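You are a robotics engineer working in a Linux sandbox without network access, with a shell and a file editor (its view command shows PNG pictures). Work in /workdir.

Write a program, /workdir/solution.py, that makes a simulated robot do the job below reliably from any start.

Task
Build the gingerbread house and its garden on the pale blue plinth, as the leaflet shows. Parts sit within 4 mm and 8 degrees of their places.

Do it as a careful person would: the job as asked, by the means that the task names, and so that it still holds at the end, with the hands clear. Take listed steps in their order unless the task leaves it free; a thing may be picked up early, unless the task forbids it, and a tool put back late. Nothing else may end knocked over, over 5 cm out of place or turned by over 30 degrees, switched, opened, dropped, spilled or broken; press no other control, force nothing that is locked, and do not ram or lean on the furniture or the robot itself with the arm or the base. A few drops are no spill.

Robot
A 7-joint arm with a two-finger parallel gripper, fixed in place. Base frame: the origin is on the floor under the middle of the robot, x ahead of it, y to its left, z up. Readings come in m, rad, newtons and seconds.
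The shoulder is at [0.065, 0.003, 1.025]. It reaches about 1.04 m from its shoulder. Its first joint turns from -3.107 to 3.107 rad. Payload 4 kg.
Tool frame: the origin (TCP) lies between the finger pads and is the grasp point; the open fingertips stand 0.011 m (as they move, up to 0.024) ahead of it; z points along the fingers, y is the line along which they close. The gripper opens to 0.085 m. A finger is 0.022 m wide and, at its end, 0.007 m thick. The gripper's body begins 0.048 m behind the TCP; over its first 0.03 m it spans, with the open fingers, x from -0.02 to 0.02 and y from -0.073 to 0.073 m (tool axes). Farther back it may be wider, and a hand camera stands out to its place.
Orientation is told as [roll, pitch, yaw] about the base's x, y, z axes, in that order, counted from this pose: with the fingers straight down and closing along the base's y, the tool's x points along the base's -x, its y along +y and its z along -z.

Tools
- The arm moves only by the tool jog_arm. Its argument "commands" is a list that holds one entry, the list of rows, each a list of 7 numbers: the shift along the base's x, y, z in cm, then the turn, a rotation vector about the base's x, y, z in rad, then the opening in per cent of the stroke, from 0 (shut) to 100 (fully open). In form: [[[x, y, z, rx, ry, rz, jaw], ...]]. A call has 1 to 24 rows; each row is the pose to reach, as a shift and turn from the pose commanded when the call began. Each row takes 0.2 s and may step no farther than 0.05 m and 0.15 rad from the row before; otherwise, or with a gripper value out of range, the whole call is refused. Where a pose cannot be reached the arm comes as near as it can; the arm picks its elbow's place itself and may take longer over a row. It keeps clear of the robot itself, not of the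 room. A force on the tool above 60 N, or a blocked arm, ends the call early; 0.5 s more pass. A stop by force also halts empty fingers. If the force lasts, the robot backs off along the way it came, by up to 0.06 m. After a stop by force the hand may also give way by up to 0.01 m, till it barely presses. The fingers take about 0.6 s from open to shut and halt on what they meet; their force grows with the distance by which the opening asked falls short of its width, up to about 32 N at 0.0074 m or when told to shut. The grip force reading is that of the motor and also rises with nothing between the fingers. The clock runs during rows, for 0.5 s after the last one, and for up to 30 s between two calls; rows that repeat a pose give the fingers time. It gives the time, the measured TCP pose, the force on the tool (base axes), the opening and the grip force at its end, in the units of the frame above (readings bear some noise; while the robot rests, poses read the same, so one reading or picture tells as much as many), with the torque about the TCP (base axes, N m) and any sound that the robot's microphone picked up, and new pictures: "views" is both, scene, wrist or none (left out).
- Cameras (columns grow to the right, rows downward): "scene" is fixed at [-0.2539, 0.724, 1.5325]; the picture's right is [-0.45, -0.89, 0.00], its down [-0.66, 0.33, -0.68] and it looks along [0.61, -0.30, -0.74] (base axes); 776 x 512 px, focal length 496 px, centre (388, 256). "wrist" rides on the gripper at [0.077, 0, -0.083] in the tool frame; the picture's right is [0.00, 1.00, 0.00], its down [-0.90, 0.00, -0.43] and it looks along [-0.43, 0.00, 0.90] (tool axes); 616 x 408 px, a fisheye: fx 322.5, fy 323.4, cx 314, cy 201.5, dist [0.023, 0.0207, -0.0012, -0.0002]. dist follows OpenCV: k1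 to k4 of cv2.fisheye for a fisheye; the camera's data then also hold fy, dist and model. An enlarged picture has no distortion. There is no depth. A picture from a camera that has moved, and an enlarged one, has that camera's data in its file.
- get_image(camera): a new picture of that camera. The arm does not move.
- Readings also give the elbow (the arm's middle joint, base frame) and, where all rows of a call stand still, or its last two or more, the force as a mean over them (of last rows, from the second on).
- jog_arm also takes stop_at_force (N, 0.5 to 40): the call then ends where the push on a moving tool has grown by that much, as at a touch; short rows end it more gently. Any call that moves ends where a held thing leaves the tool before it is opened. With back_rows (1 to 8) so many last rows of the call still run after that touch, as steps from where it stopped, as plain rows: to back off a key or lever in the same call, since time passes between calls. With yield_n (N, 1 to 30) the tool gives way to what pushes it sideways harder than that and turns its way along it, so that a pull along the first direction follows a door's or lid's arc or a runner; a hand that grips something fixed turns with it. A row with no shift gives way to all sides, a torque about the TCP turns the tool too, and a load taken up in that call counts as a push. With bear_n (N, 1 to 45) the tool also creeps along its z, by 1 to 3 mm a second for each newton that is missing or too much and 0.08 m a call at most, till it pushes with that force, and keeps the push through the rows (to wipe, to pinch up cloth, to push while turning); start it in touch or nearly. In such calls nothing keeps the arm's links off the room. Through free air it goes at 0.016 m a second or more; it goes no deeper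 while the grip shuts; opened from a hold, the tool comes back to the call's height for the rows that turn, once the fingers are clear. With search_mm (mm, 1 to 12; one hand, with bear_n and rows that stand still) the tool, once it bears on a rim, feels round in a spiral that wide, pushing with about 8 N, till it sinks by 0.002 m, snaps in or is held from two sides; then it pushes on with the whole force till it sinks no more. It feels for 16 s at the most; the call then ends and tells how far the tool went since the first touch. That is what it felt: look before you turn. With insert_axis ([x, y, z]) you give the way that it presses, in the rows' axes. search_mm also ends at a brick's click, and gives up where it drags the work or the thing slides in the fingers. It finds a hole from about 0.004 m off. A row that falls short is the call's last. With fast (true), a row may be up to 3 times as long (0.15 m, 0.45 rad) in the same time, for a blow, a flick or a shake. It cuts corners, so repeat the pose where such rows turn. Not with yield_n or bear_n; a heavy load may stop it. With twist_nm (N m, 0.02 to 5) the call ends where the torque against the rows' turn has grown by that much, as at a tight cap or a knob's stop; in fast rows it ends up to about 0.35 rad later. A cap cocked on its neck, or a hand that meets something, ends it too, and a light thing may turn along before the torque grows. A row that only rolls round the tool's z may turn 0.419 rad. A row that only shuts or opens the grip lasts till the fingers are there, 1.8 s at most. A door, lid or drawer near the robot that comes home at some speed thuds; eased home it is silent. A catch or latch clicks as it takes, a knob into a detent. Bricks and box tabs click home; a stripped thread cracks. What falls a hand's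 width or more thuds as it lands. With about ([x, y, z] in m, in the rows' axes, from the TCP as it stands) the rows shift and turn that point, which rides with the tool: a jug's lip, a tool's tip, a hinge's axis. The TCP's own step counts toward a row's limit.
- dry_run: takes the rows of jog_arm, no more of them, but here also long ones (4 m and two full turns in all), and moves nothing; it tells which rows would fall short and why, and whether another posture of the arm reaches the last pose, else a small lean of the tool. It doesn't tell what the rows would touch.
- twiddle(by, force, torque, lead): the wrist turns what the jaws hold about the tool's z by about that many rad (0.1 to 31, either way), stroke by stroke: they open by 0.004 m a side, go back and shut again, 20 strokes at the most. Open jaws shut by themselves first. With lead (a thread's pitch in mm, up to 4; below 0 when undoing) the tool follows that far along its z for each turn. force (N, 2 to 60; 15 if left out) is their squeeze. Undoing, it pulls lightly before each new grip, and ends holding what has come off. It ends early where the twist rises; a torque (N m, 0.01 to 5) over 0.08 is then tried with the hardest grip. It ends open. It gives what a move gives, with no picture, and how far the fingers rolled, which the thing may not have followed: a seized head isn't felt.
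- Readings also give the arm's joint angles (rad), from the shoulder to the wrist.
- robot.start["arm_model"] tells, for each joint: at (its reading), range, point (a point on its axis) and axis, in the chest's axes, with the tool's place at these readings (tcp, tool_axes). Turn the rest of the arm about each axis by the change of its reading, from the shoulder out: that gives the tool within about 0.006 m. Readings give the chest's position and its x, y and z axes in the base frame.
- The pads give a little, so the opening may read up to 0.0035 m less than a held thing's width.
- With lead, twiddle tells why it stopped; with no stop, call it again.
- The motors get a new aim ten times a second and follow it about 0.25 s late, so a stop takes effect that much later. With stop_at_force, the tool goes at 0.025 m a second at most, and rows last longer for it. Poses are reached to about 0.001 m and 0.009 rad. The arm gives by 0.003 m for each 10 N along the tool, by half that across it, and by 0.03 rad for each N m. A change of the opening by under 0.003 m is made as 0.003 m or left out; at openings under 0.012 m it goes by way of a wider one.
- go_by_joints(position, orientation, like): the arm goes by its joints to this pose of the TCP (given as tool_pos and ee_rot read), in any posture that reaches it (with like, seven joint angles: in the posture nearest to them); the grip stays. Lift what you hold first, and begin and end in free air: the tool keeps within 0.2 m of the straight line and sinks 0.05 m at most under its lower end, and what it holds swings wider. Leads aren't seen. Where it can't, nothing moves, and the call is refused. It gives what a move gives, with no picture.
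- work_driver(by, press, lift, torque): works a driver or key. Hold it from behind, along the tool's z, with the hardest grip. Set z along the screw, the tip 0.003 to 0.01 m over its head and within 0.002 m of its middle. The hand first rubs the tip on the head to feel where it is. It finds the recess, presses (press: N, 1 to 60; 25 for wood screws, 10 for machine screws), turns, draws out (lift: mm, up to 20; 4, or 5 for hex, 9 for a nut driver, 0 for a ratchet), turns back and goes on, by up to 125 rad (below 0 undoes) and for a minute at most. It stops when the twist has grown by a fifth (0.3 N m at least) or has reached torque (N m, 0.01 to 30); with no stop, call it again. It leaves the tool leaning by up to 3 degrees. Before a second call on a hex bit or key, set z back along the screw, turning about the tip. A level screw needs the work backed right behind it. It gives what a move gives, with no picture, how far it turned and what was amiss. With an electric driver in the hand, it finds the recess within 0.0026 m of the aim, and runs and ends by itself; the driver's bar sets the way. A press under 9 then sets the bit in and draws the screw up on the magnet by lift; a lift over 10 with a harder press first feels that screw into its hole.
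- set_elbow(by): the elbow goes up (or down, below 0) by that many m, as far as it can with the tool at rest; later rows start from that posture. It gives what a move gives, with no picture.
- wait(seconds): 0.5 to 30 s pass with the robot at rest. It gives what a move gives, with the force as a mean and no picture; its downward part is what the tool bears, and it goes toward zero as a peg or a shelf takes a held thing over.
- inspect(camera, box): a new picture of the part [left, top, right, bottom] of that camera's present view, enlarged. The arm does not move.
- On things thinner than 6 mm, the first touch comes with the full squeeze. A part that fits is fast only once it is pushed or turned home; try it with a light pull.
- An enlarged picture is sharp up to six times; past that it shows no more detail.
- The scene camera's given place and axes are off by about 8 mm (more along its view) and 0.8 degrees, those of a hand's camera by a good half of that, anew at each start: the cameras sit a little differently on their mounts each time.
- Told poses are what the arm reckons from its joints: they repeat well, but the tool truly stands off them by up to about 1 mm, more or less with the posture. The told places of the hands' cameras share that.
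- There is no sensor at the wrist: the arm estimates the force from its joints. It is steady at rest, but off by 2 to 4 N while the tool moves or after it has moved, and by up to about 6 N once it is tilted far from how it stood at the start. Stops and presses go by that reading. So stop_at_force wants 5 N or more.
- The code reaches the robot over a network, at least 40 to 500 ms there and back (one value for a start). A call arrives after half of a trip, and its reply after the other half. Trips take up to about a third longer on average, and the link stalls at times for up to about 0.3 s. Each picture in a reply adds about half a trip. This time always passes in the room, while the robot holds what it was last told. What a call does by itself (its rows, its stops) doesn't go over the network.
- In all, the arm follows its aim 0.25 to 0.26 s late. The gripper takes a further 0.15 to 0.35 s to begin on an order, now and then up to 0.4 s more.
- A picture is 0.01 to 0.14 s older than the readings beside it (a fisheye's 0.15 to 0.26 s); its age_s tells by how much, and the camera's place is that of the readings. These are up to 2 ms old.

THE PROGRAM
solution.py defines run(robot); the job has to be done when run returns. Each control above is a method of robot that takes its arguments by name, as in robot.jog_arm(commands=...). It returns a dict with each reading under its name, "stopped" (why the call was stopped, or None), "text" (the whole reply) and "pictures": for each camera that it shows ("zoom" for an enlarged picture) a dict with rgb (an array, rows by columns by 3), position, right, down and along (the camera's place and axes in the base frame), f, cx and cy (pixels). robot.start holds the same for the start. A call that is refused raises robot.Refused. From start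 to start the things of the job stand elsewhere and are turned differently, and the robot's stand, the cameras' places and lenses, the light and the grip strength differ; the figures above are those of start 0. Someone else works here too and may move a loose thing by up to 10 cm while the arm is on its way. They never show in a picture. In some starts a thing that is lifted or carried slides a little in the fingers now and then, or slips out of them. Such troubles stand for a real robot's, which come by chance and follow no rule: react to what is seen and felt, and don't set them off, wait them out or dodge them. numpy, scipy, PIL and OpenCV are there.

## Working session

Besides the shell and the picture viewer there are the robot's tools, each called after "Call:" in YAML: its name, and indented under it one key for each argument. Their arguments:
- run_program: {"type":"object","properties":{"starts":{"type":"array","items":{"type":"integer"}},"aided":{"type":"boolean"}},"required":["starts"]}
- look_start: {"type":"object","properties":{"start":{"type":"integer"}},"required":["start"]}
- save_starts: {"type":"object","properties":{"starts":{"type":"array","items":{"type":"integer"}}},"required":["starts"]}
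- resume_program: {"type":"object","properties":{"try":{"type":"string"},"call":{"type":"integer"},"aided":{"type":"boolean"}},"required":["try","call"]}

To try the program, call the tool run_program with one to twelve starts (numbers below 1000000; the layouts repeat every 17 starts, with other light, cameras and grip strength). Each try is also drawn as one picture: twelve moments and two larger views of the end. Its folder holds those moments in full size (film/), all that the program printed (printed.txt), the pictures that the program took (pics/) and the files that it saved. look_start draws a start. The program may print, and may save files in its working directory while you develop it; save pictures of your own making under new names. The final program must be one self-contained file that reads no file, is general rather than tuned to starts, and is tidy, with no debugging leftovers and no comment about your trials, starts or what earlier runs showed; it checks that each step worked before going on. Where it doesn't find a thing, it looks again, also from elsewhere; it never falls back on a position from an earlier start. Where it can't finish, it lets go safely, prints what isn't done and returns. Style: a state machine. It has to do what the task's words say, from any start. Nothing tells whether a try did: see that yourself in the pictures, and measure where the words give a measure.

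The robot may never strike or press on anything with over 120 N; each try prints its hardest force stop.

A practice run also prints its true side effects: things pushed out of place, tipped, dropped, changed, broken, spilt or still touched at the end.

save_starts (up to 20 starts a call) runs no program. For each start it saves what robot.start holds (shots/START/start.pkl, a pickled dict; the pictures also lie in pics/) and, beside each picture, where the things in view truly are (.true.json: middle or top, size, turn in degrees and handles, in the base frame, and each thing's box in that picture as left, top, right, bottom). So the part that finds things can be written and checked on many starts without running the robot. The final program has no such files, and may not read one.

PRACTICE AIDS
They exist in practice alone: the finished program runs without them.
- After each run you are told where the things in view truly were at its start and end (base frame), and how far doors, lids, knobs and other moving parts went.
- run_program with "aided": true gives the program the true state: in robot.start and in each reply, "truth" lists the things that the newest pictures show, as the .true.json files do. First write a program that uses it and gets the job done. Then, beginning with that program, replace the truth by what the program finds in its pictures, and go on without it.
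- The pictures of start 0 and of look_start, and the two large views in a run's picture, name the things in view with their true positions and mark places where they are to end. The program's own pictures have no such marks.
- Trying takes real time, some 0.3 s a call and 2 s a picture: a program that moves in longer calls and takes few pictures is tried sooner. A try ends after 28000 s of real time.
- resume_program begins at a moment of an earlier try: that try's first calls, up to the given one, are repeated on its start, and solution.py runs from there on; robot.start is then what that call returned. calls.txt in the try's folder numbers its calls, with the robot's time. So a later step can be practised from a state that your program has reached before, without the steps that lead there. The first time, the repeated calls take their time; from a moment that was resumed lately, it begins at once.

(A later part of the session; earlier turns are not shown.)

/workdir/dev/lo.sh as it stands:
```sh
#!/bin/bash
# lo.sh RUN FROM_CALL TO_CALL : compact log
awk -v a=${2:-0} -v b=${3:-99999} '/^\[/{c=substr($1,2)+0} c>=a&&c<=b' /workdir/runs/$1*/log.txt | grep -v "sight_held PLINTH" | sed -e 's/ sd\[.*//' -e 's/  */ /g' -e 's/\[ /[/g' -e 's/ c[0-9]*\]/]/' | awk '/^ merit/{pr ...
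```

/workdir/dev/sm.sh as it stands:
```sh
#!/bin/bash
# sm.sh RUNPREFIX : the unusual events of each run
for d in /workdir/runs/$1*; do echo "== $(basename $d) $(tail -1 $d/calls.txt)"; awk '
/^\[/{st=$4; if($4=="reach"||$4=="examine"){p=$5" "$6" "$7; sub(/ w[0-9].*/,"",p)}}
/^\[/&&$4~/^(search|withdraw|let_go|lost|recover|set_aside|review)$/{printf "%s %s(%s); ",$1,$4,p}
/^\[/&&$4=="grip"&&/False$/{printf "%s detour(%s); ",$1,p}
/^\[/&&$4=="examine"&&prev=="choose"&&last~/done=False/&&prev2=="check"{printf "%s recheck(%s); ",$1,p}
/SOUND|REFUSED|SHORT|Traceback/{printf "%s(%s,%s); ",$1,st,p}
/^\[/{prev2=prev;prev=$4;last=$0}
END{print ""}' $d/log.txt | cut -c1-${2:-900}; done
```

Call:
run_program:
  starts: [37,39,42,43,44,45,46,47,48,49,50]

```text
start 37: the program ran to its end; ended at 1134 s after 921 calls; force stops 0; side effects: none; picture: runs/024_start37/film.png
truly, at the start (base frame, m): candy stick middle [0.028, 0.523, 0.76], turned -45.0 degrees; window gable middle [0.279, 0.569, 0.781], turned -45.0 degrees; side wall middle [0.191, 0.658, 0.762], turned -45.0 degrees; side wall middle [0.159, 0.626, 0.762], turned -45.0 degrees; chocolate chimney middle [0.472, 0.015, 0.745], turned 126.0 degrees; door gable middle [0.248, 0.537, 0.781], turned -45.0 degrees; dark tree half middle [0.12, 0.601, 0.76], turned -45.0 degrees; dark tree half middle [0.18, 0.541, 0.76], turned -45.0 degrees; biscuit door middle [0.241, 0.481, 0.755], turned -45.0 degrees; gingerbread figure middle [0.209, 0.449, 0.763], turned -45.0 degrees; wafer fence middle [0.089, 0.569, 0.749], turned -45.0 degrees; wafer fence middle [0.149, 0.509, 0.749], turned -45.0 degrees; light tree half middle [0.431, 0.106, 0.759], turned -45.0 degrees; roof panel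 middle [0.622, 0.181, 0.736], turned -136.0 degrees; gumdrop middle [0.272, 0.756, 0.734], turned 160.0 degrees; light tree half middle [0.491, 0.046, 0.759], turned -45.0 degrees
truly, at the end (base frame, m): candy stick middle [0.293, 0.292, 0.761], turned -122.0 degrees; window gable middle [0.429, 0.386, 0.782], turned -45.0 degrees; side wall middle [0.363, 0.387, 0.763], turned 45.0 degrees; side wall middle [0.429, 0.321, 0.763], turned 45.0 degrees; chocolate chimney middle [0.418, 0.376, 0.851], turned -45.0 degrees; door gable middle [0.363, 0.321, 0.782], turned -45.0 degrees; dark tree half middle [0.328, 0.436, 0.761], turned 135.0 degrees; dark tree half middle [0.478, 0.286, 0.761], turned -44.0 degrees; biscuit door middle [0.359, 0.292, 0.756], turned 45.0 degrees; gingerbread figure middle [0.293, 0.357, 0.764], turned -45.0 degrees; wafer fence middle [0.261, 0.325, 0.75], turned -45.0 degrees; wafer fence middle [0.367, 0.219, 0.75], turned -45.0 degrees; light tree half middle [0.328, 0.436, 0.775], turned 45.0 degrees; roof panel middle [0.42, 0.329, 0.824], turned -45.0 degrees; gumdrop middle [0.395, 0.253, 0.744], turned -138.0 degrees; light tree half middle [0.478, 0.286, 0.775], turned 46.0 degrees
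the house and its garden are built

start 39: the program ran to its end; ended at 1034 s after 849 calls; force stops 0; side effects: none; picture: runs/024_start39/film.png
truly, at the start (base frame, m): candy stick middle [0.39, 0.5, 0.76], turned -90.0 degrees; window gable middle [0.6, 0.355, 0.781], turned -90.0 degrees; side wall middle [0.6, 0.48, 0.762], turned -90.0 degrees; side wall middle [0.555, 0.48, 0.762], turned -90.0 degrees; chocolate chimney middle [0.526, -0.209, 0.745], turned 86.0 degrees; door gable middle [0.555, 0.355, 0.781], turned -90.0 degrees; dark tree half middle [0.51, 0.49, 0.76], turned -90.0 degrees; dark tree half middle [0.51, 0.405, 0.76], turned -90.0 degrees; biscuit door middle [0.51, 0.32, 0.755], turned -90.0 degrees; gingerbread figure middle [0.465, 0.32, 0.763], turned -90.0 degrees; wafer fence middle [0.465, 0.49, 0.749], turned -90.0 degrees; wafer fence middle [0.465, 0.405, 0.749], turned -90.0 degrees; light tree half middle [0.38, -0.08, 0.759], turned -90.0 degrees; roof panel middle [0.642, -0.103, 0.734], turned -2.0 degrees; gumdrop middle [0.424, 0.424, 0.74], turned -13.0 degrees; light tree half middle [0.38, -0.165, 0.759], turned -90.0 degrees
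truly, at the end (base frame, m): candy stick middle [0.414, 0.15, 0.761], turned -180.0 degrees; window gable middle [0.576, 0.12, 0.782], turned -90.0 degrees; side wall middle [0.53, 0.167, 0.763], turned 180.0 degrees; side wall middle [0.53, 0.074, 0.763], turned -180.0 degrees; chocolate chimney middle [0.562, 0.12, 0.851], turned -90.0 degrees; door gable middle [0.484, 0.12, 0.782], turned -90.0 degrees; dark tree half middle [0.54, 0.226, 0.761], turned -90.0 degrees; dark tree half middle [0.54, 0.014, 0.761], turned 90.0 degrees; biscuit door middle [0.46, 0.102, 0.756], turned 0.0 degrees; gingerbread figure middle [0.46, 0.195, 0.764], turned -90.0 degrees; wafer fence middle [0.414, 0.195, 0.75], turned -90.0 degrees; wafer fence middle [0.414, 0.045, 0.75], turned -90.0 degrees; light tree half middle [0.54, 0.226, 0.775], turned 0.0 degrees; roof panel middle [0.53, 0.154, 0.824], turned -90.0 degrees; gumdrop middle [0.459, 0.05, 0.744], turned -134.0 degrees; light tree half middle [0.54, 0.014, 0.775], turned 0.0 degrees
the house and its garden are built

start 42: the program ran to its end; ended at 1244 s after 929 calls; force stops 0; side effects: none; picture: runs/024_start42/film.png
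truly, at the start (base frame, m): candy stick middle [0.028, 0.665, 0.76], turned -45.0 degrees; window gable middle [0.279, 0.711, 0.781], turned -45.0 degrees; side wall middle [0.191, 0.799, 0.762], turned -45.0 degrees; side wall middle [0.159, 0.767, 0.762], turned -45.0 degrees; chocolate chimney middle [0.291, 0.291, 0.739], turned 132.0 degrees; door gable middle [0.247, 0.679, 0.781], turned -45.0 degrees; dark tree half middle [0.12, 0.742, 0.76], turned -45.0 degrees; dark tree half middle [0.18, 0.682, 0.76], turned -45.0 degrees; biscuit door middle [0.24, 0.622, 0.755], turned -45.0 degrees; gingerbread figure middle [0.209, 0.59, 0.763], turned -45.0 degrees; wafer fence middle [0.088, 0.711, 0.749], turned -45.0 degrees; wafer fence middle [0.148, 0.651, 0.749], turned -45.0 degrees; light tree half middle [0.431, 0.247, 0.759], turned -45.0 degrees; roof panel middle [0.68, 0.188, 0.736], turned -178.0 degrees; gumdrop middle [0.0, 0.767, 0.734], turned 60.0 degrees; light tree half middle [0.491, 0.187, 0.759], turned -45.0 degrees
truly, at the end (base frame, m): candy stick middle [0.293, 0.435, 0.761], turned -60.0 degrees; window gable middle [0.429, 0.527, 0.782], turned -45.0 degrees; side wall middle [0.363, 0.528, 0.763], turned -135.0 degrees; side wall middle [0.429, 0.462, 0.763], turned -135.0 degrees; chocolate chimney middle [0.419, 0.518, 0.851], turned 135.0 degrees; door gable middle [0.364, 0.462, 0.782], turned -45.0 degrees; dark tree half middle [0.328, 0.577, 0.761], turned 135.0 degrees; dark tree half middle [0.478, 0.427, 0.761], turned -45.0 degrees; biscuit door middle [0.36, 0.433, 0.756], turned -135.0 degrees; gingerbread figure middle [0.294, 0.498, 0.764], turned -45.0 degrees; wafer fence middle [0.261, 0.466, 0.75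], turned -45.0 degrees; wafer fence middle [0.367, 0.36, 0.75], turned -45.0 degrees; light tree half middle [0.328, 0.577, 0.775], turned 45.0 degrees; roof panel middle [0.42, 0.471, 0.824], turned -45.0 degrees; gumdrop middle [0.395, 0.395, 0.744], turned 74.0 degrees; light tree half middle [0.478, 0.427, 0.775], turned 45.0 degrees
the house and its garden are built

start 43: the program ran to its end; ended at 1060 s after 863 calls; force stops 0; side effects: none; picture: runs/024_start43/film.png
truly, at the start (base frame, m): candy stick middle [0.064, 0.488, 0.76], turned -45.0 degrees; window gable middle [0.315, 0.534, 0.781], turned -45.0 degrees; side wall middle [0.226, 0.622, 0.762], turned -45.0 degrees; side wall middle [0.195, 0.59, 0.762], turned -45.0 degrees; chocolate chimney middle [0.749, 0.147, 0.742], turned -97.0 degrees; door gable middle [0.283, 0.502, 0.781], turned -45.0 degrees; dark tree half middle [0.156, 0.566, 0.76], turned -45.0 degrees; dark tree half middle [0.216, 0.506, 0.76], turned -45.0 degrees; biscuit door middle [0.276, 0.445, 0.755], turned -45.0 degrees; gingerbread figure middle [0.244, 0.414, 0.763], turned -45.0 degrees; wafer fence middle [0.124, 0.534, 0.749], turned -45.0 degrees; wafer fence middle [0.184, 0.474, 0.749], turned -45.0 degrees; light tree half middle [0.467, 0.071, 0.759], turned -45.0 degrees; roof panel middle [0.658, 0.192, 0.736], turned -50.0 degrees; gumdrop middle [0.279, 0.639, 0.734], turned -15.0 degrees; light tree half middle [0.527, 0.01, 0.759], turned -45.0 degrees
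truly, at the end (base frame, m): candy stick middle [0.328, 0.257, 0.761], turned 165.0 degrees; window gable middle [0.464, 0.351, 0.782], turned -45.0 degrees; side wall middle [0.399, 0.351, 0.763], turned -135.0 degrees; side wall middle [0.465, 0.285, 0.763], turned -135.0 degrees; chocolate chimney middle [0.454, 0.341, 0.851], turned -45.0 degrees; door gable middle [0.399, 0.286, 0.782], turned -45.0 degrees; dark tree half middle [0.363, 0.4, 0.761], turned -45.0 degrees; dark tree half middle [0.514, 0.25, 0.761], turned 135.0 degrees; biscuit door middle [0.395, 0.256, 0.756], turned -134.0 degrees; gingerbread figure middle [0.329, 0.322, 0.764], turned -45.0 degrees; wafer fence middle [0.297, 0.289, 0.75], turned -45.0 degrees; wafer fence middle [0.402, 0.183, 0.75], turned -45.0 degrees; light tree half middle [0.363, 0.4, 0.775], turned -134.0 degrees; roof panel middle [0.408, 0.342, 0.824], turned -45.0 degrees; gumdrop middle [0.43, 0.218, 0.744], turned 12.0 degrees; light tree half middle [0.513, 0.25, 0.775], turned -135.0 degrees
the house and its garden are built

start 44: the program ran to its end; ended at 850 s after 669 calls; force stops 0; side effects: none; picture: runs/024_start44/film.png
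truly, at the start (base frame, m): candy stick middle [0.064, 0.559, 0.76], turned -45.0 degrees; window gable middle [0.315, 0.605, 0.781], turned -45.0 degrees; side wall middle [0.226, 0.693, 0.762], turned -45.0 degrees; side wall middle [0.195, 0.661, 0.762], turned -45.0 degrees; chocolate chimney middle [0.711, 0.112, 0.745], turned -48.0 degrees; door gable middle [0.283, 0.573, 0.781], turned -45.0 degrees; dark tree half middle [0.156, 0.636, 0.76], turned -45.0 degrees; dark tree half middle [0.216, 0.576, 0.76], turned -45.0 degrees; biscuit door middle [0.276, 0.516, 0.755], turned -45.0 degrees; gingerbread figure middle [0.244, 0.484, 0.763], turned -45.0 degrees; wafer fence middle [0.124, 0.605, 0.749], turned -45.0 degrees; wafer fence middle [0.184, 0.544, 0.749], turned -45.0 degrees; light tree half middle [0.467, 0.141, 0.759], turned -45.0 degrees; roof panel middle [0.346, 0.179, 0.735], turned 45.0 degrees; gumdrop middle [0.004, 0.553, 0.74], turned -11.0 degrees; light tree half middle [0.527, 0.081, 0.759], turned -45.0 degrees
truly, at the end (base frame, m): candy stick middle [0.064, 0.559, 0.76], turned -45.0 degrees; window gable middle [0.467, 0.418, 0.782], turned -46.0 degrees; side wall middle [0.402, 0.42, 0.763], turned -136.0 degrees; side wall middle [0.467, 0.353, 0.763], turned 44.0 degrees; chocolate chimney middle [0.711, 0.112, 0.745], turned -48.0 degrees; door gable middle [0.401, 0.354, 0.782], turned -46.0 degrees; dark tree half middle [0.156, 0.636, 0.76], turned -45.0 degrees; dark tree half middle [0.216, 0.576, 0.76], turned -45.0 degrees; biscuit door middle [0.276, 0.516, 0.755], turned -45.0 degrees; gingerbread figure middle [0.244, 0.484, 0.763], turned -45.0 degrees; wafer fence middle [0.124, 0.605, 0.749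], turned -45.0 degrees; wafer fence middle [0.184, 0.544, 0.749], turned -45.0 degrees; light tree half middle [0.467, 0.141, 0.759], turned -45.0 degrees; roof panel middle [0.41, 0.411, 0.824], turned -46.0 degrees; gumdrop middle [0.004, 0.553, 0.74], turned -11.0 degrees; light tree half middle [0.527, 0.081, 0.759], turned -45.0 degrees
not done: left roof panel, right roof panel, ridge roll, chimney, right dark tree half, left dark tree half, left light tree half, right light tree half, door, figure, orange gumdrop, purple gumdrop, right candy stick, left candy stick, right fence, left fence

start 45: the program ran to its end; ended at 1008 s after 845 calls; force stops 0; side effects: none; picture: runs/024_start45/film.png
truly, at the start (base frame, m): candy stick middle [0.099, 0.523, 0.76], turned -45.0 degrees; window gable middle [0.35, 0.569, 0.781], turned -45.0 degrees; side wall middle [0.262, 0.658, 0.762], turned -45.0 degrees; side wall middle [0.23, 0.626, 0.762], turned -45.0 degrees; chocolate chimney middle [0.738, 0.051, 0.745], turned 53.0 degrees; door gable middle [0.318, 0.537, 0.781], turned -45.0 degrees; dark tree half middle [0.191, 0.601, 0.76], turned -45.0 degrees; dark tree half middle [0.251, 0.541, 0.76], turned -45.0 degrees; biscuit door middle [0.311, 0.481, 0.755], turned -45.0 degrees; gingerbread figure middle [0.279, 0.449, 0.763], turned -45.0 degrees; wafer fence middle [0.159, 0.569, 0.749], turned -45.0 degrees; wafer fence middle [0.219, 0.509, 0.749], turned -45.0 degrees; light tree half middle [0.502, 0.106, 0.759], turned -45.0 degrees; roof panel middle [0.619, 0.191, 0.736], turned -62.0 degrees; gumdrop middle [0.079, 0.676, 0.734], turned 139.0 degrees; light tree half middle [0.562, 0.046, 0.759], turned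 -45.0 degrees
truly, at the end (base frame, m): candy stick middle [0.364, 0.293, 0.761], turned -150.0 degrees; window gable middle [0.499, 0.386, 0.782], turned -45.0 degrees; side wall middle [0.434, 0.386, 0.763], turned -135.0 degrees; side wall middle [0.5, 0.321, 0.763], turned -135.0 degrees; chocolate chimney middle [0.49, 0.376, 0.851], turned -45.0 degrees; door gable middle [0.434, 0.321, 0.782], turned -45.0 degrees; dark tree half middle [0.399, 0.436, 0.761], turned -45.0 degrees; dark tree half middle [0.549, 0.286, 0.761], turned 135.0 degrees; biscuit door middle [0.43, 0.291, 0.756], turned -135.0 degrees; gingerbread figure middle [0.364, 0.357, 0.764], turned -45.0 degrees; wafer fence middle [0.332, 0.325, 0.75], turned -45.0 degrees; wafer fence middle [0.438, 0.219, 0.75], turned 135.0 degrees; light tree half middle [0.399, 0.436, 0.775], turned -135.0 degrees; roof panel middle [0.443, 0.377, 0.824], turned -45.0 degrees; gumdrop middle [0.465, 0.253, 0.744], turned 66.0 degrees; light tree half middle [0.549, 0.286, 0.775], turned 45.0 degrees
the house and its garden are built

start 46: the program ran to its end; ended at 1545 s after 921 calls; force stops 0; side effects: none; picture: runs/024_start46/film.png
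truly, at the start (base frame, m): candy stick middle [0.39, 0.5, 0.76], turned -90.0 degrees; window gable middle [0.6, 0.355, 0.781], turned -90.0 degrees; side wall middle [0.6, 0.48, 0.762], turned -90.0 degrees; side wall middle [0.555, 0.48, 0.762], turned -90.0 degrees; chocolate chimney middle [0.351, -0.233, 0.745], turned -90.0 degrees; door gable middle [0.555, 0.355, 0.781], turned -90.0 degrees; dark tree half middle [0.51, 0.49, 0.76], turned -90.0 degrees; dark tree half middle [0.51, 0.405, 0.76], turned -90.0 degrees; biscuit door middle [0.51, 0.32, 0.755], turned -90.0 degrees; gingerbread figure middle [0.465, 0.32, 0.763], turned -90.0 degrees; wafer fence middle [0.465, 0.49, 0.749], turned -90.0 degrees; wafer fence middle [0.465, 0.405, 0.749], turned -90.0 degrees; light tree half middle [0.38, -0.08, 0.759], turned -90.0 degrees; roof panel middle [0.605, -0.122, 0.736], turned -50.0 degrees; gumdrop middle [0.32, 0.455, 0.734], turned -80.0 degrees; light tree half middle [0.38, -0.165, 0.759], turned -90.0 degrees
truly, at the end (base frame, m): candy stick middle [0.414, 0.15, 0.761], turned 59.0 degrees; window gable middle [0.576, 0.12, 0.782], turned -90.0 degrees; side wall middle [0.53, 0.167, 0.763], turned 180.0 degrees; side wall middle [0.53, 0.073, 0.763], turned -180.0 degrees; chocolate chimney middle [0.562, 0.12, 0.851], turned -90.0 degrees; door gable middle [0.484, 0.12, 0.782], turned -90.0 degrees; dark tree half middle [0.54, 0.226, 0.761], turned -91.0 degrees; dark tree half middle [0.54, 0.014, 0.761], turned 90.0 degrees; biscuit door middle [0.46, 0.102, 0.756], turned -180.0 degrees; gingerbread figure middle [0.46, 0.195, 0.764], turned -90.0 degrees; wafer fence middle [0.414, 0.195, 0.75], turned 90.0 degrees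; wafer fence middle [0.414, 0.045, 0.75], turned 90.0 degrees; light tree half middle [0.54, 0.226, 0.775], turned 0.0 degrees; roof panel middle [0.53, 0.087, 0.824], turned 90.0 degrees; gumdrop middle [0.458, 0.05, 0.744], turned -37.0 degrees; light tree half middle [0.54, 0.015, 0.775], turned 0.0 degrees
the house and its garden are built

start 47: the program ran to its end; ended at 1360 s after 868 calls; force stops 0; side effects: none; picture: runs/024_start47/film.png
truly, at the start (base frame, m): candy stick middle [0.064, 0.629, 0.76], turned -45.0 degrees; window gable middle [0.315, 0.675, 0.781], turned -45.0 degrees; side wall middle [0.226, 0.764, 0.762], turned -45.0 degrees; side wall middle [0.194, 0.732, 0.762], turned -45.0 degrees; chocolate chimney middle [0.473, 0.109, 0.739], turned 117.0 degrees; door gable middle [0.283, 0.643, 0.781], turned -45.0 degrees; dark tree half middle [0.156, 0.707, 0.76], turned -45.0 degrees; dark tree half middle [0.216, 0.647, 0.76], turned -45.0 degrees; biscuit door middle [0.276, 0.587, 0.755], turned -45.0 degrees; gingerbread figure middle [0.244, 0.555, 0.763], turned -45.0 degrees; wafer fence middle [0.124, 0.675, 0.749], turned -45.0 degrees; wafer fence middle [0.184, 0.615, 0.749], turned -45.0 degrees; light tree half middle [0.467, 0.212, 0.759], turned -45.0 degrees; roof panel middle [0.652, 0.342, 0.736], turned 80.0 degrees; gumdrop middle [0.097, 0.53, 0.74], turned -35.0 degrees; light tree half middle [0.527, 0.152, 0.759], turned -45.0 degrees
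truly, at the end (base frame, m): candy stick middle [0.328, 0.399, 0.761], turned 120.0 degrees; window gable middle [0.464, 0.493, 0.782], turned -45.0 degrees; side wall middle [0.464, 0.427, 0.763], turned -135.0 degrees; chocolate chimney middle [0.454, 0.483, 0.851], turned 135.0 degrees; door gable middle [0.399, 0.427, 0.782], turned -45.0 degrees; dark tree half middle [0.363, 0.542, 0.761], turned 135.0 degrees; dark tree half middle [0.513, 0.392, 0.761], turned -45.0 degrees; biscuit door middle [0.395, 0.398, 0.756], turned -135.0 degrees; gingerbread figure middle [0.329, 0.463, 0.764], turned -45.0 degrees; wafer fence middle [0.296, 0.431, 0.75], turned 135.0 degrees; wafer fence middle [0.402, 0.325, 0.75], turned 135.0 degrees; light tree half middle [0.363, 0.542, 0.775], turned -135.0 degrees; roof panel middle [0.407, 0.483, 0.824], turned -45.0 degrees; gumdrop middle [0.43, 0.359, 0.744], turned -97.0 degrees; light tree half middle [0.514, 0.392, 0.775], turned 45.0 degrees; roof panel middle [0.455, 0.436, 0.824], turned 135.0 degrees
the house and its garden are built

start 48: the program ran to its end; ended at 1179 s after 915 calls; force stops 0; side effects: none; picture: runs/024_start48/film.png
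truly, at the start (base frame, m): candy stick middle [0.39, 0.5, 0.76], turned -90.0 degrees; window gable middle [0.6, 0.355, 0.781], turned -90.0 degrees; side wall middle [0.6, 0.48, 0.762], turned -90.0 degrees; side wall middle [0.555, 0.48, 0.762], turned -90.0 degrees; chocolate chimney middle [0.416, -0.1, 0.745], turned -85.0 degrees; door gable middle [0.555, 0.355, 0.781], turned -90.0 degrees; dark tree half middle [0.51, 0.49, 0.76], turned -90.0 degrees; dark tree half middle [0.51, 0.405, 0.76], turned -90.0 degrees; biscuit door middle [0.51, 0.32, 0.755], turned -90.0 degrees; gingerbread figure middle [0.465, 0.32, 0.763], turned -90.0 degrees; wafer fence middle [0.465, 0.49, 0.749], turned -90.0 degrees; wafer fence middle [0.465, 0.405, 0.749], turned -90.0 degrees; light tree half middle [0.38, -0.08, 0.759], turned -90.0 degrees; roof panel middle [0.55, -0.09, 0.736], turned -90.0 degrees; gumdrop middle [0.639, 0.545, 0.734], turned 82.0 degrees; light tree half middle [0.38, -0.165, 0.759], turned -90.0 degrees
truly, at the end (base frame, m): candy stick middle [0.414, 0.15, 0.761], turned -60.0 degrees; window gable middle [0.576, 0.12, 0.782], turned -90.0 degrees; side wall middle [0.53, 0.167, 0.763], turned 0.0 degrees; side wall middle [0.53, 0.074, 0.763], turned 180.0 degrees; chocolate chimney middle [0.562, 0.12, 0.851], turned 90.0 degrees; door gable middle [0.484, 0.12, 0.782], turned -90.0 degrees; dark tree half middle [0.54, 0.226, 0.761], turned -90.0 degrees; dark tree half middle [0.54, 0.014, 0.761], turned 90.0 degrees; biscuit door middle [0.46, 0.102, 0.756], turned 0.0 degrees; gingerbread figure middle [0.46, 0.195, 0.764], turned -90.0 degrees; wafer fence middle [0.414, 0.195, 0.75], turned -90.0 degrees; wafer fence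 middle [0.414, 0.045, 0.75], turned -90.0 degrees; light tree half middle [0.54, 0.226, 0.775], turned 0.0 degrees; roof panel middle [0.53, 0.086, 0.824], turned -90.0 degrees; gumdrop middle [0.458, 0.05, 0.744], turned 108.0 degrees; light tree half middle [0.54, 0.014, 0.775], turned 1.0 degrees
the house and its garden are built

start 49: the program ran to its end; ended at 1494 s after 1083 calls; force stops 0; side effects: none; picture: runs/024_start49/film.png
truly, at the start (base frame, m): candy stick middle [0.028, 0.523, 0.76], turned -45.0 degrees; window gable middle [0.279, 0.569, 0.781], turned -45.0 degrees; side wall middle [0.191, 0.658, 0.762], turned -45.0 degrees; side wall middle [0.159, 0.626, 0.762], turned -45.0 degrees; chocolate chimney middle [0.366, 0.118, 0.745], turned 145.0 degrees; door gable middle [0.248, 0.537, 0.781], turned -45.0 degrees; dark tree half middle [0.12, 0.601, 0.76], turned -45.0 degrees; dark tree half middle [0.18, 0.541, 0.76], turned -45.0 degrees; biscuit door middle [0.241, 0.481, 0.755], turned -45.0 degrees; gingerbread figure middle [0.209, 0.449, 0.763], turned -45.0 degrees; wafer fence middle [0.089, 0.569, 0.749], turned -45.0 degrees; wafer fence middle [0.149, 0.509, 0.749], turned -45.0 degrees; light tree half middle [0.431, 0.106, 0.759], turned -45.0 degrees; roof panel middle [0.543, 0.209, 0.736], turned 138.0 degrees; gumdrop middle [0.108, 0.501, 0.74], turned -131.0 degrees; light tree half middle [0.491, 0.046, 0.759], turned -45.0 degrees
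truly, at the end (base frame, m): candy stick middle [0.028, 0.523, 0.76], turned -45.0 degrees; window gable middle [0.429, 0.386, 0.782], turned -45.0 degrees; side wall middle [0.429, 0.321, 0.763], turned 45.0 degrees; chocolate chimney middle [0.419, 0.376, 0.851], turned 135.0 degrees; door gable middle [0.363, 0.321, 0.782], turned -45.0 degrees; dark tree half middle [0.328, 0.436, 0.761], turned 135.0 degrees; dark tree half middle [0.478, 0.286, 0.761], turned -45.0 degrees; biscuit door middle [0.359, 0.291, 0.756], turned 46.0 degrees; gingerbread figure middle [0.294, 0.357, 0.764], turned -45.0 degrees; wafer fence middle [0.089, 0.569, 0.749], turned -45.0 degrees; wafer fence middle [0.149, 0.509, 0.749], turned -45.0 degrees; light tree half middle [0.328, 0.436, 0.775], turned 45.0 degrees; roof panel middle [0.372, 0.377, 0.824], turned -45.0 degrees; gumdrop middle [0.446, 0.263, 0.751], turned -176.0 degrees; light tree half middle [0.478, 0.286, 0.775], turned 45.0 degrees; roof panel middle [0.42, 0.33, 0.824], turned -45.0 degrees
the orange gumdrop has left the fingers
not done: orange gumdrop, purple gumdrop, right candy stick, left candy stick, right fence, left fence

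start 50: the program ran to its end; ended at 1532 s after 884 calls; force stops 0; side effects: none; picture: runs/024_start50/film.png
truly, at the start (base frame, m): candy stick middle [-0.007, 0.629, 0.76], turned -45.0 degrees; window gable middle [0.244, 0.675, 0.781], turned -45.0 degrees; side wall middle [0.156, 0.764, 0.762], turned -45.0 degrees; side wall middle [0.124, 0.732, 0.762], turned -45.0 degrees; chocolate chimney middle [0.327, 0.209, 0.742], turned 75.0 degrees; door gable middle [0.212, 0.643, 0.781], turned -45.0 degrees; dark tree half middle [0.085, 0.707, 0.76], turned -45.0 degrees; dark tree half middle [0.145, 0.647, 0.76], turned -45.0 degrees; biscuit door middle [0.205, 0.587, 0.755], turned -45.0 degrees; gingerbread figure middle [0.173, 0.555, 0.763], turned -45.0 degrees; wafer fence middle [0.053, 0.675, 0.749], turned -45.0 degrees; wafer fence middle [0.113, 0.615, 0.749], turned -45.0 degrees; light tree half middle [0.396, 0.212, 0.759], turned -45.0 degrees; roof panel middle [0.541, 0.282, 0.736], turned 73.0 degrees; gumdrop middle [0.033, 0.524, 0.74], turned 138.0 degrees; light tree half middle [0.456, 0.152, 0.759], turned -45.0 degrees
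truly, at the end (base frame, m): candy stick middle [0.257, 0.399, 0.761], turned -90.0 degrees; window gable middle [0.393, 0.492, 0.782], turned -45.0 degrees; side wall middle [0.328, 0.492, 0.763], turned -135.0 degrees; side wall middle [0.394, 0.427, 0.763], turned -135.0 degrees; chocolate chimney middle [0.383, 0.482, 0.851], turned 135.0 degrees; door gable middle [0.328, 0.427, 0.782], turned -45.0 degrees; dark tree half middle [0.293, 0.541, 0.761], turned 135.0 degrees; dark tree half middle [0.443, 0.391, 0.761], turned -45.0 degrees; biscuit door middle [0.324, 0.398, 0.756], turned 45.0 degrees; gingerbread figure middle [0.258, 0.463, 0.764], turned -45.0 degrees; wafer fence middle [0.226, 0.431, 0.75], turned 135.0 degrees; wafer fence middle [0.332, 0.325, 0.75], turned -45.0 degrees; light tree half middle [0.292, 0.541, 0.775], turned 45.0 degrees; roof panel middle [0.337, 0.483, 0.824], turned -45.0 degrees; gumdrop middle [0.359, 0.36, 0.744], turned 172.0 degrees; light tree half middle [0.442, 0.392, 0.775], turned 45.0 degrees
the house and its garden are built
```

```bash
cd /workdir; bash dev/sm.sh 024 420; bash dev/lo.sh 024_start44 0 330 150 | grep -v "sight_part\| ask\|] lift\|] carry\|] check" | cut -c1-130
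```

```text
== 024_start37 921 1134.4 s set_elbow
[279 search(ridge roll); [894 review(left fence); 
== 024_start39 849 1033.9 s jog_arm
[824 review(left fence); 
== 024_start42 929 1244.0 s jog_arm
[162 detour(left wall); [700 search(purple gumdrop); [903 review(left fence); 
== 024_start43 863 1059.5 s set_elbow
[836 review(left fence); 
== 024_start44 669 849.8 s set_elbow
SHORT(align,left wall); [227 withdraw(left wall); [243 withdraw(left wall); [308 recheck(left roof panel); [352 recheck(left roof panel); [395 recheck(left roof panel); [457 recheck(left roof panel); [516 recheck(left roof panel); [558 recheck(left roof panel); SHORT(examine,left roof panel); SHORT(examine,left roof panel); [623 recheck(left roof panel); 
== 024_start45 845 1007.6 s jog_arm
[820 review(left fence); 
== 024_start46 921 1544.5 s set_elbow
[315 recheck(ridge roll); [894 review(left fence); 
== 024_start47 868 1359.6 s set_elbow
[840 review(left fence); 
== 024_start48 915 1179.4 s jog_arm
[890 review(left fence); 
== 024_start49 1083 1494.3 s set_elbow
[443 recheck(left dark tree); [672 recheck(orange gumdrop); [726 recheck(orange gumdrop); [778 recheck(orange gumdrop); [833 recheck(orange gumdrop); [884 recheck(orange gumdrop); [935 recheck(orange gumdrop); [988 recheck(orange gumdrop); [999 detour(orange gumdrop); [1017 lost(orange gumdrop); [1019 search(orange gumdrop); 
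== 024_start50 884 1531.3 s jog_arm
[216 search(left roof panel); [858 review(left fence); 

[0 t0] find_kit w85.1 g0.1 F[0. 0. 0.] 
[1 t0] calibrate w85.1 g0.1 F[0. 0. 0.] 
 fit0 calibrate PLINTH q0.82 d[-7.9 -8.7 0.4][-1.3 -0.1 0.4]
 fit1 calibrate PLINTH q0.82 d[0. -0. -0.][-0. 0. 0.]
 fit2 calibrate PLINTH q0.77 d[-0.1 1. 0.3][0.1 0. 0.1]
 fit3 calibrate PLINTH q0.76 d[0. 0.1 0. ][-0. 0. 0.]
 fit4 calibrate PLINTH q0.82 d[-0.1 -0.5 -0.2][-0.1 0.3 0. ]
 fit5 calibrate PLINTH q0.82 d[0. 0. 0.][-0. -0. -0.]
 fit6 calibrate PLINTH q0.82 d[0.6 0.2 -0.2][0.4 0.1 -0.1]
 fit7 calibrate PLINTH q0.81 d[0. -0. 0.][0. 0. 0.]
 fit8 calibrate PLINTH q0.76 d[-0.7 0.3 -0.6][0.2 -0.3 0.3]
 fit9 calibrate PLINTH q0.78 d[0. -0.7 0.4][-0. 0.1 -0. ]
[19 t26] survey w85.1 g0.0 F[0. 1. -1.] 
 fit10 register_scene PLINTH q0.85 d[0.3 0.8 -0.8][0.1 -0.1 -0.1]
 locate left roof panel m0.55 [-179. -88. -7.] up[0. -0.2 1. ] x[0. 1. 0.]
 locate right roof panel m0.52 [63. -196. -7.] up[0. 0. 1.] x[1. -0.2 0. ]
 locate ridge roll m0.48 [-92. -239. -10.] up[0. 0. 1.] x[0. 1. 0.]
 locate chimney m0.52 [33. -395. 3.] up[0. -0. 1.] x[-0. -1. 0.]
 locate orange gumdrop m0.67 [-158. 419. -2.] up[0. 0. 1.] x[-1. -0.3 0. ]
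 locate purple gumdrop m0.78 [-130. 14. -2.] up[0. -0. 1.] x[-0.5 -0.9 0. ]
[38 t55] choose w85.1 g0.1 F[-1. 2. -1.] 
[38 t55] reach door gable w85.1 g0.1 F[-1. 2. -1.] 
[43 t84] grip w20.0 g0.0 F[-1. -0. 1.] plan 0.0 g0.0 pk0.0 z[-0. -0. -1.] x[-0. -1. -0.] -> z[-0. -0. -1.] x[-0. -1. -0.] r2 True
[51 t95] approach w6.7 g3.4 F[-2. 2. -1.] 
 fit14 sight_held DOOR_GABLE m0.82 d[-0. -0.3 1.3][0.1 -0.3 -0.1]
[57 t100] align w6.7 g2.9 F[-0. 0. -3.] off[0.6 -0.3 43. ][-0. -0.3 -0.2] done=False
 fit16 sight_held DOOR_GABLE m0.80 d[0.2 -0.3 -0.3][-0.1 -0.2 -0. ]
[61 t101] insert w6.7 g2.7 F[-0. 0. -3.] off[0.4 -0.2 16.4][-0.1 -0.4 -0.2] done=False
 fit18 sight_held DOOR_GABLE m0.85 d[-0. 0.1 -0.3][0.1 0.2 -0. ]
 fit20 sight_held DOOR_GABLE m0.87 d[0.2 -0.6 0. ][-0.3 -0.3 -0. ]
[72 t109] release w6.7 g2.2 F[-2. 2. -0.] off[0.5 -0.3 -0. ][-0.3 -0.5 -0.2] done=False
 fit21 confirm DOOR_GABLE m0.87 d[0.5 -0.2 0.6][-0.1 -0.7 -0.2]
[77 t114] choose door gable w15.7 g0.0 F[-1. 0. -2.] off[0.5 -0.2 0.6][-0.1 -0.7 -0.2] done=True
[77 t114] reach window gable w15.7 g0.0 F[-1. 0. -2.] 
[82 t122] grip w19.5 g0.0 F[-1. 1. 1.] plan 0.0 g0.0 pk0.0 z[-0. -0. -1.] x[-0. -1. -0.] -> z[-0. -0. -1.] x[-0. -1. -0.] r2 True
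[88 t130] approach w6.7 g3.6 F[-2. 1. -1.] 
 fit25 sight_held WINDOW_GABLE m0.74 d[2. 0. 3.3][0.4 -0.6 -0.3]
[94 t135] align w6.7 g2.8 F[-2. 1. -1.] off[2.2 0.2 44.8][0.2 -0.3 -0.2] done=False
 fit27 sight_held WINDOW_GABLE m0.74 d[0.6 0.2 -0.6][-0.1 0.1 0. ]
[98 t136] insert w6.7 g3.0 F[-2. 1. -1.] off[0.5 0.5 16.2][0.1 -0.1 -0.2] done=False
 fit29 sight_held WINDOW_GABLE m0.78 d[1.1 -0.5 -0.3][-0.6 -0.9 0. ]
 fit31 sight_held WINDOW_GABLE m0.70 d[-0.1 -1.3 0.2][-0.8 -0.1 0. ]
[109 t144] release w7.2 g3.1 F[-1. 1. 3.] off[1.9 -0.2 1.8][-0.9 -0.9 -0.2] done=False
 fit32 confirm WINDOW_GABLE m0.81 d[1.5 -0.3 2.6][-0.2 -0.4 0. ]
[114 t149] choose window gable w15.7 g0.0 F[-2. 1. -2.] off[1.5 -0.3 2.6][-0.2 -0.4 0. ] done=True
[114 t149] reach right wall w15.7 g0.0 F[-2. 1. -2.] 
[120 t166] grip w19.5 g0.1 F[-2. 1. 1.] plan 4.3 g0.0 pk0.0 z[-0. -0. -1.] x[-0. -1. -0.] -> z[-0. -0. -1.] x[1. -0. 0.] r3 True
[126 t177] approach w6.7 g3.5 F[-2. 1. 0.] 
 fit36 sight_held WALL m0.63 d[-1.3 -0.5 3.2][-0.1 0.3 -0.1]
[133 t186] align w6.7 g3.5 F[-1. 1. -2.] off[-1.6 -1.2 79.8][-0.3 0.2 24.8] done=False
 fit38 sight_held WALL m0.60 d[-0.3 0.3 -1.3][0.1 0.2 -0.2]
[137 t186] insert w6.7 g3.3 F[-1. 1. -2.] off[-0.4 0. 15.8][0.2 -0. 0. ] done=False
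 fit40 sight_held WALL m0.70 d[0.3 0.5 -0.2][1. -0.1 -0. ]
 fit42 sight_held WALL m0.62 d[-0.1 0.8 -0.3][0.3 -0.1 0.1]
[148 t194] release w6.7 g2.9 F[-2. 2. 1.] off[-0.1 0.7 1.4][1.1 -0.3 0.1] done=False
 fit43 confirm WALL m0.71 d[-0.2 0.8 1.4][1. -0.1 0. ]
[153 t200] choose right wall w15.7 g0.1 F[-1. -0. -3.] off[-0.2 0.8 1.4][1. -0.1 0. ] done=True
[153 t200] reach left wall w15.7 g0.1 F[-1. -0. -3.] 
[158 t216] grip w19.5 g0.1 F[0. -0. -2.] plan 4.3 g0.2 pk0.0 z[0. 0.2 -1. ] x[0. 1. 0.2] -> z[0.2 -0. -1. ] x[1. 0. 0.2] r3 True
[164 t225] approach w6.7 g3.6 F[-1. 1. -2.] 
 fit47 sight_held WALL m0.51 d[-0. -0.1 2.4][0. 0.9 0. ]
[171 t233] align w8.3 g5.6 F[-2. 3. -0.] off[0.4 0.4 79.5][-0.2 0.8 25. ] done=False
 fit49 sight_held WALL m0.64 d[0.2 0.5 0.1][0.2 -0.4 2.7]
 SHORT [-0. -0.003 -0.001 0.009 -0.001 -0.006] [1.02 0.68 0.16 1.75 -0.14 0.51 -0.04] [0.92 0.68 0. 1.74 0.07 0.5 -0.22]
[177 t238] align w9.1 g8.4 F[-4. 5. -0.] off[0.4 3.4 17.9][0.4 -0.5 3.2] done=False
 fit51 sight_held WALL m0.66 d[1.6 -0. -1.8][-0. -1. 2.2]
[182 t241] align w9.6 g10.0 F[-6. 4. -0.] off[1.3 3.4 15.5][0.3 -1. 2.6] done=False
 fit53 sight_held WALL m0.63 d[0.9 0.4 -1.2][0.7 -0.5 1.3]
[187 t244] align w9.6 g10.9 F[-4. 6. 1.] off[1.5 3.9 16.1][0.9 -0.7 1.8] done=False
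 fit55 sight_held WALL m0.63 d[0.4 -1.4 -0.6][-1.4 0.6 -4.5]
[192 t247] align w6.7 g2.7 F[-0. 1. -2.] off[-0.3 -4.1 15.1][-1.6 0.7 -4.5] done=False
 fit57 sight_held WALL m0.62 d[0. 0.1 -1.4][-0.2 0.1 -0. ]
[197 t250] align w6.7 g3.6 F[-1. 0. -2.] off[0.1 -2.1 15.5][-0.6 0.2 -0.7] done=False
 fit59 sight_held WALL m0.61 d[-0.1 0. -0.5][-0. -0. -0.1]
[202 t253] align w6.7 g3.5 F[-0. 1. -3.] off[-0.1 -3.1 15.5][-0.6 0.1 -0.7] done=False
 fit61 sight_held WALL m0.61 d[0. 0.1 0.2][0. 0. 0.]
[207 t256] align w6.7 g3.2 F[-0. 1. -3.] off[-0. -3.1 16.3][-0.6 0.1 -0.7] done=False
 fit63 sight_held WALL m0.62 d[-0.1 -0.1 0.2][0. 0. 0.]
[212 t259] align w6.7 g3.5 F[-0. 1. -3.] off[-0.1 -3.2 16.5][-0.5 0.1 -0.7] done=False
 fit65 sight_held WALL m0.63 d[0. 0. -0.][0. -0. -0.]
[216 t260] insert w6.7 g3.2 F[-0. 1. -3.] off[-0.1 -3.1 16.4][-0.5 0.1 -0.7] done=False
 fit67 sight_held WALL m0.59 d[-0.5 -1. 1.3][-1.2 0.7 -0. ]
 STOPPED jog_arm stopped in row 6: the held thing left the tool; the commanded pose is [0.3979, 0.4139, 0.7979] [-1.9, 1.3, 1.7] 0
 fit69 sight_held WALL m0.54 d[-0.2 -0.4 9. ][-0.5 0.3 0. ]
[227 t268] withdraw w6.7 g2.7 F[-2. 1. -1.] off[0.2 -3.3 10.7][-1.7 0.6 -0.1] done=False
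[228 t270] align w6.7 g2.6 F[-1. 1. -1.] off[0.2 -3.3 10.7][-1.7 0.6 -0.1] done=False
 fit71 sight_held WALL m0.64 d[-0.4 0.6 0.7][0.5 0. -0. ]
[232 t271] insert w6.7 g2.5 F[-2. 1. -2.] off[0.6 -3. 18.5][-1.3 0.6 -0.2] done=False
 fit73 sight_held WALL m0.56 d[0. -0.3 1.5][-0.2 0.9 0.2]
 fit75 sight_held WALL m0.55 d[-0.4 -0.1 10.3][0.9 -0. 0. ]
[243 t279] withdraw w6.7 g3.3 F[-0. -0. 2.] off[-0.2 0. 10.7][0.6 0.5 -0. ] done=False
[244 t281] align w6.7 g2.8 F[0. 1. -3.] off[-0.2 0. 10.7][0.6 0.5 -0. ] done=False
 fit77 sight_held WALL m0.60 d[0.2 0.6 0.2][0.5 -0.1 -0.1]
[248 t282] insert w6.7 g2.9 F[0. 1. -3.] off[0.1 0.4 17.1][1.1 0.4 -0.1] done=False
 fit79 sight_held WALL m0.55 d[0.5 -0.5 0.5][-1.2 0.7 0. ]
 fit81 sight_held WALL m0.44 d[0.3 0.1 1.1][-0.2 1.1 0.1]
[259 t290] release w7.2 g3.3 F[0. 1. -2.] off[0.6 -1.2 0.2][-1.2 1.6 -0.1] done=False
 fit82 confirm WALL m0.63 d[0. -1.6 1.5][2.7 -0. -0.7]
[264 t295] choose left wall w15.7 g0.1 F[-1. 1. -3.] off[0. -1.6 1.5][2.7 -0. -0.7] done=True
[264 t295] examine left roof panel w15.7 g0.1 F[-1. 1. -3.] 
 fit83 examine PANEL m0.65 d[-0.5 -0.1 0. ][0.7 1. 0.6]
[273 t308] reach left roof panel w15.7 g0.0 F[-2. 0. -2.] 
[277 t315] grip w30.7 g0.1 F[-1. 1. -0.] plan 2.7 g0.0 pk2.6 z[0.2 -0. -1. ] x[-0. -1. 0.] -> z[-0. -0.6 -0.8] x[1. 0. 0.] r2 True
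[287 t332] approach w17.9 g8.3 F[-2. -1. -1.] 
 fit87 sight_held PANEL m0.47 d[-0.4 -1.1 -0.8][-0.8 0.5 0.1]
[293 t337] align w17.9 g8.3 F[-3. -1. 1.] off[-0.7 -21.4 34.6][-0.6 0.2 0.5] done=False
 fit89 sight_held PANEL m0.50 d[0.1 -0.4 -0.4][-0.7 0.3 0.1]
[297 t338] insert w17.9 g7.4 F[-3. -1. 1.] off[-0.2 -9.5 12.4][-0.5 0.5 0.1] done=False
 fit91 sight_held PANEL m0.48 d[-0.2 -0.1 -0.5][0.1 -0.1 0.1]
[303 t343] release w17.9 g7.5 F[-2. -0. -1.] off[0.1 0.3 0.4][0.3 -0.2 -0.1] done=False
 fit92 confirm PANEL m0.55 d[1.2 -3.9 -1. ][-1. 0.3 -0.4]
[308 t349] choose left roof panel w27.2 g0.1 F[-2. -0. -2.] off[1.2 -3.9 -1. ][-1. 0.3 -0.4] done=False
[308 t349] examine left roof panel w27.2 g0.1 F[-2. -0. -2.] 
 fit93 examine PANEL m0.52 d[0.2 -0.1 0.2][-0.1 -0.6 -0.3]
 at_rest left roof panel m0.51 [35. 39. 11.] up[0. 0. 1.] x[-1. 0. 0.]
 seated left roof panel m0.52 [31. 30. 82.] up[0. -0.6 0.8] x[1. -0. 0.]
[314 t358] reach left roof panel w27.2 g0.0 F[-2. 0. -2.] 
[320 t371] grip w31.2 g0.1 F[-3. 0. 0.] plan 1.2 g1.2 pk0.0 z[0. -0.6 -0.8] x[-0. -0.8 0.6] -> z[0. -0.6 -0.8] x[0. 0.8 -0.6] r2 T
```

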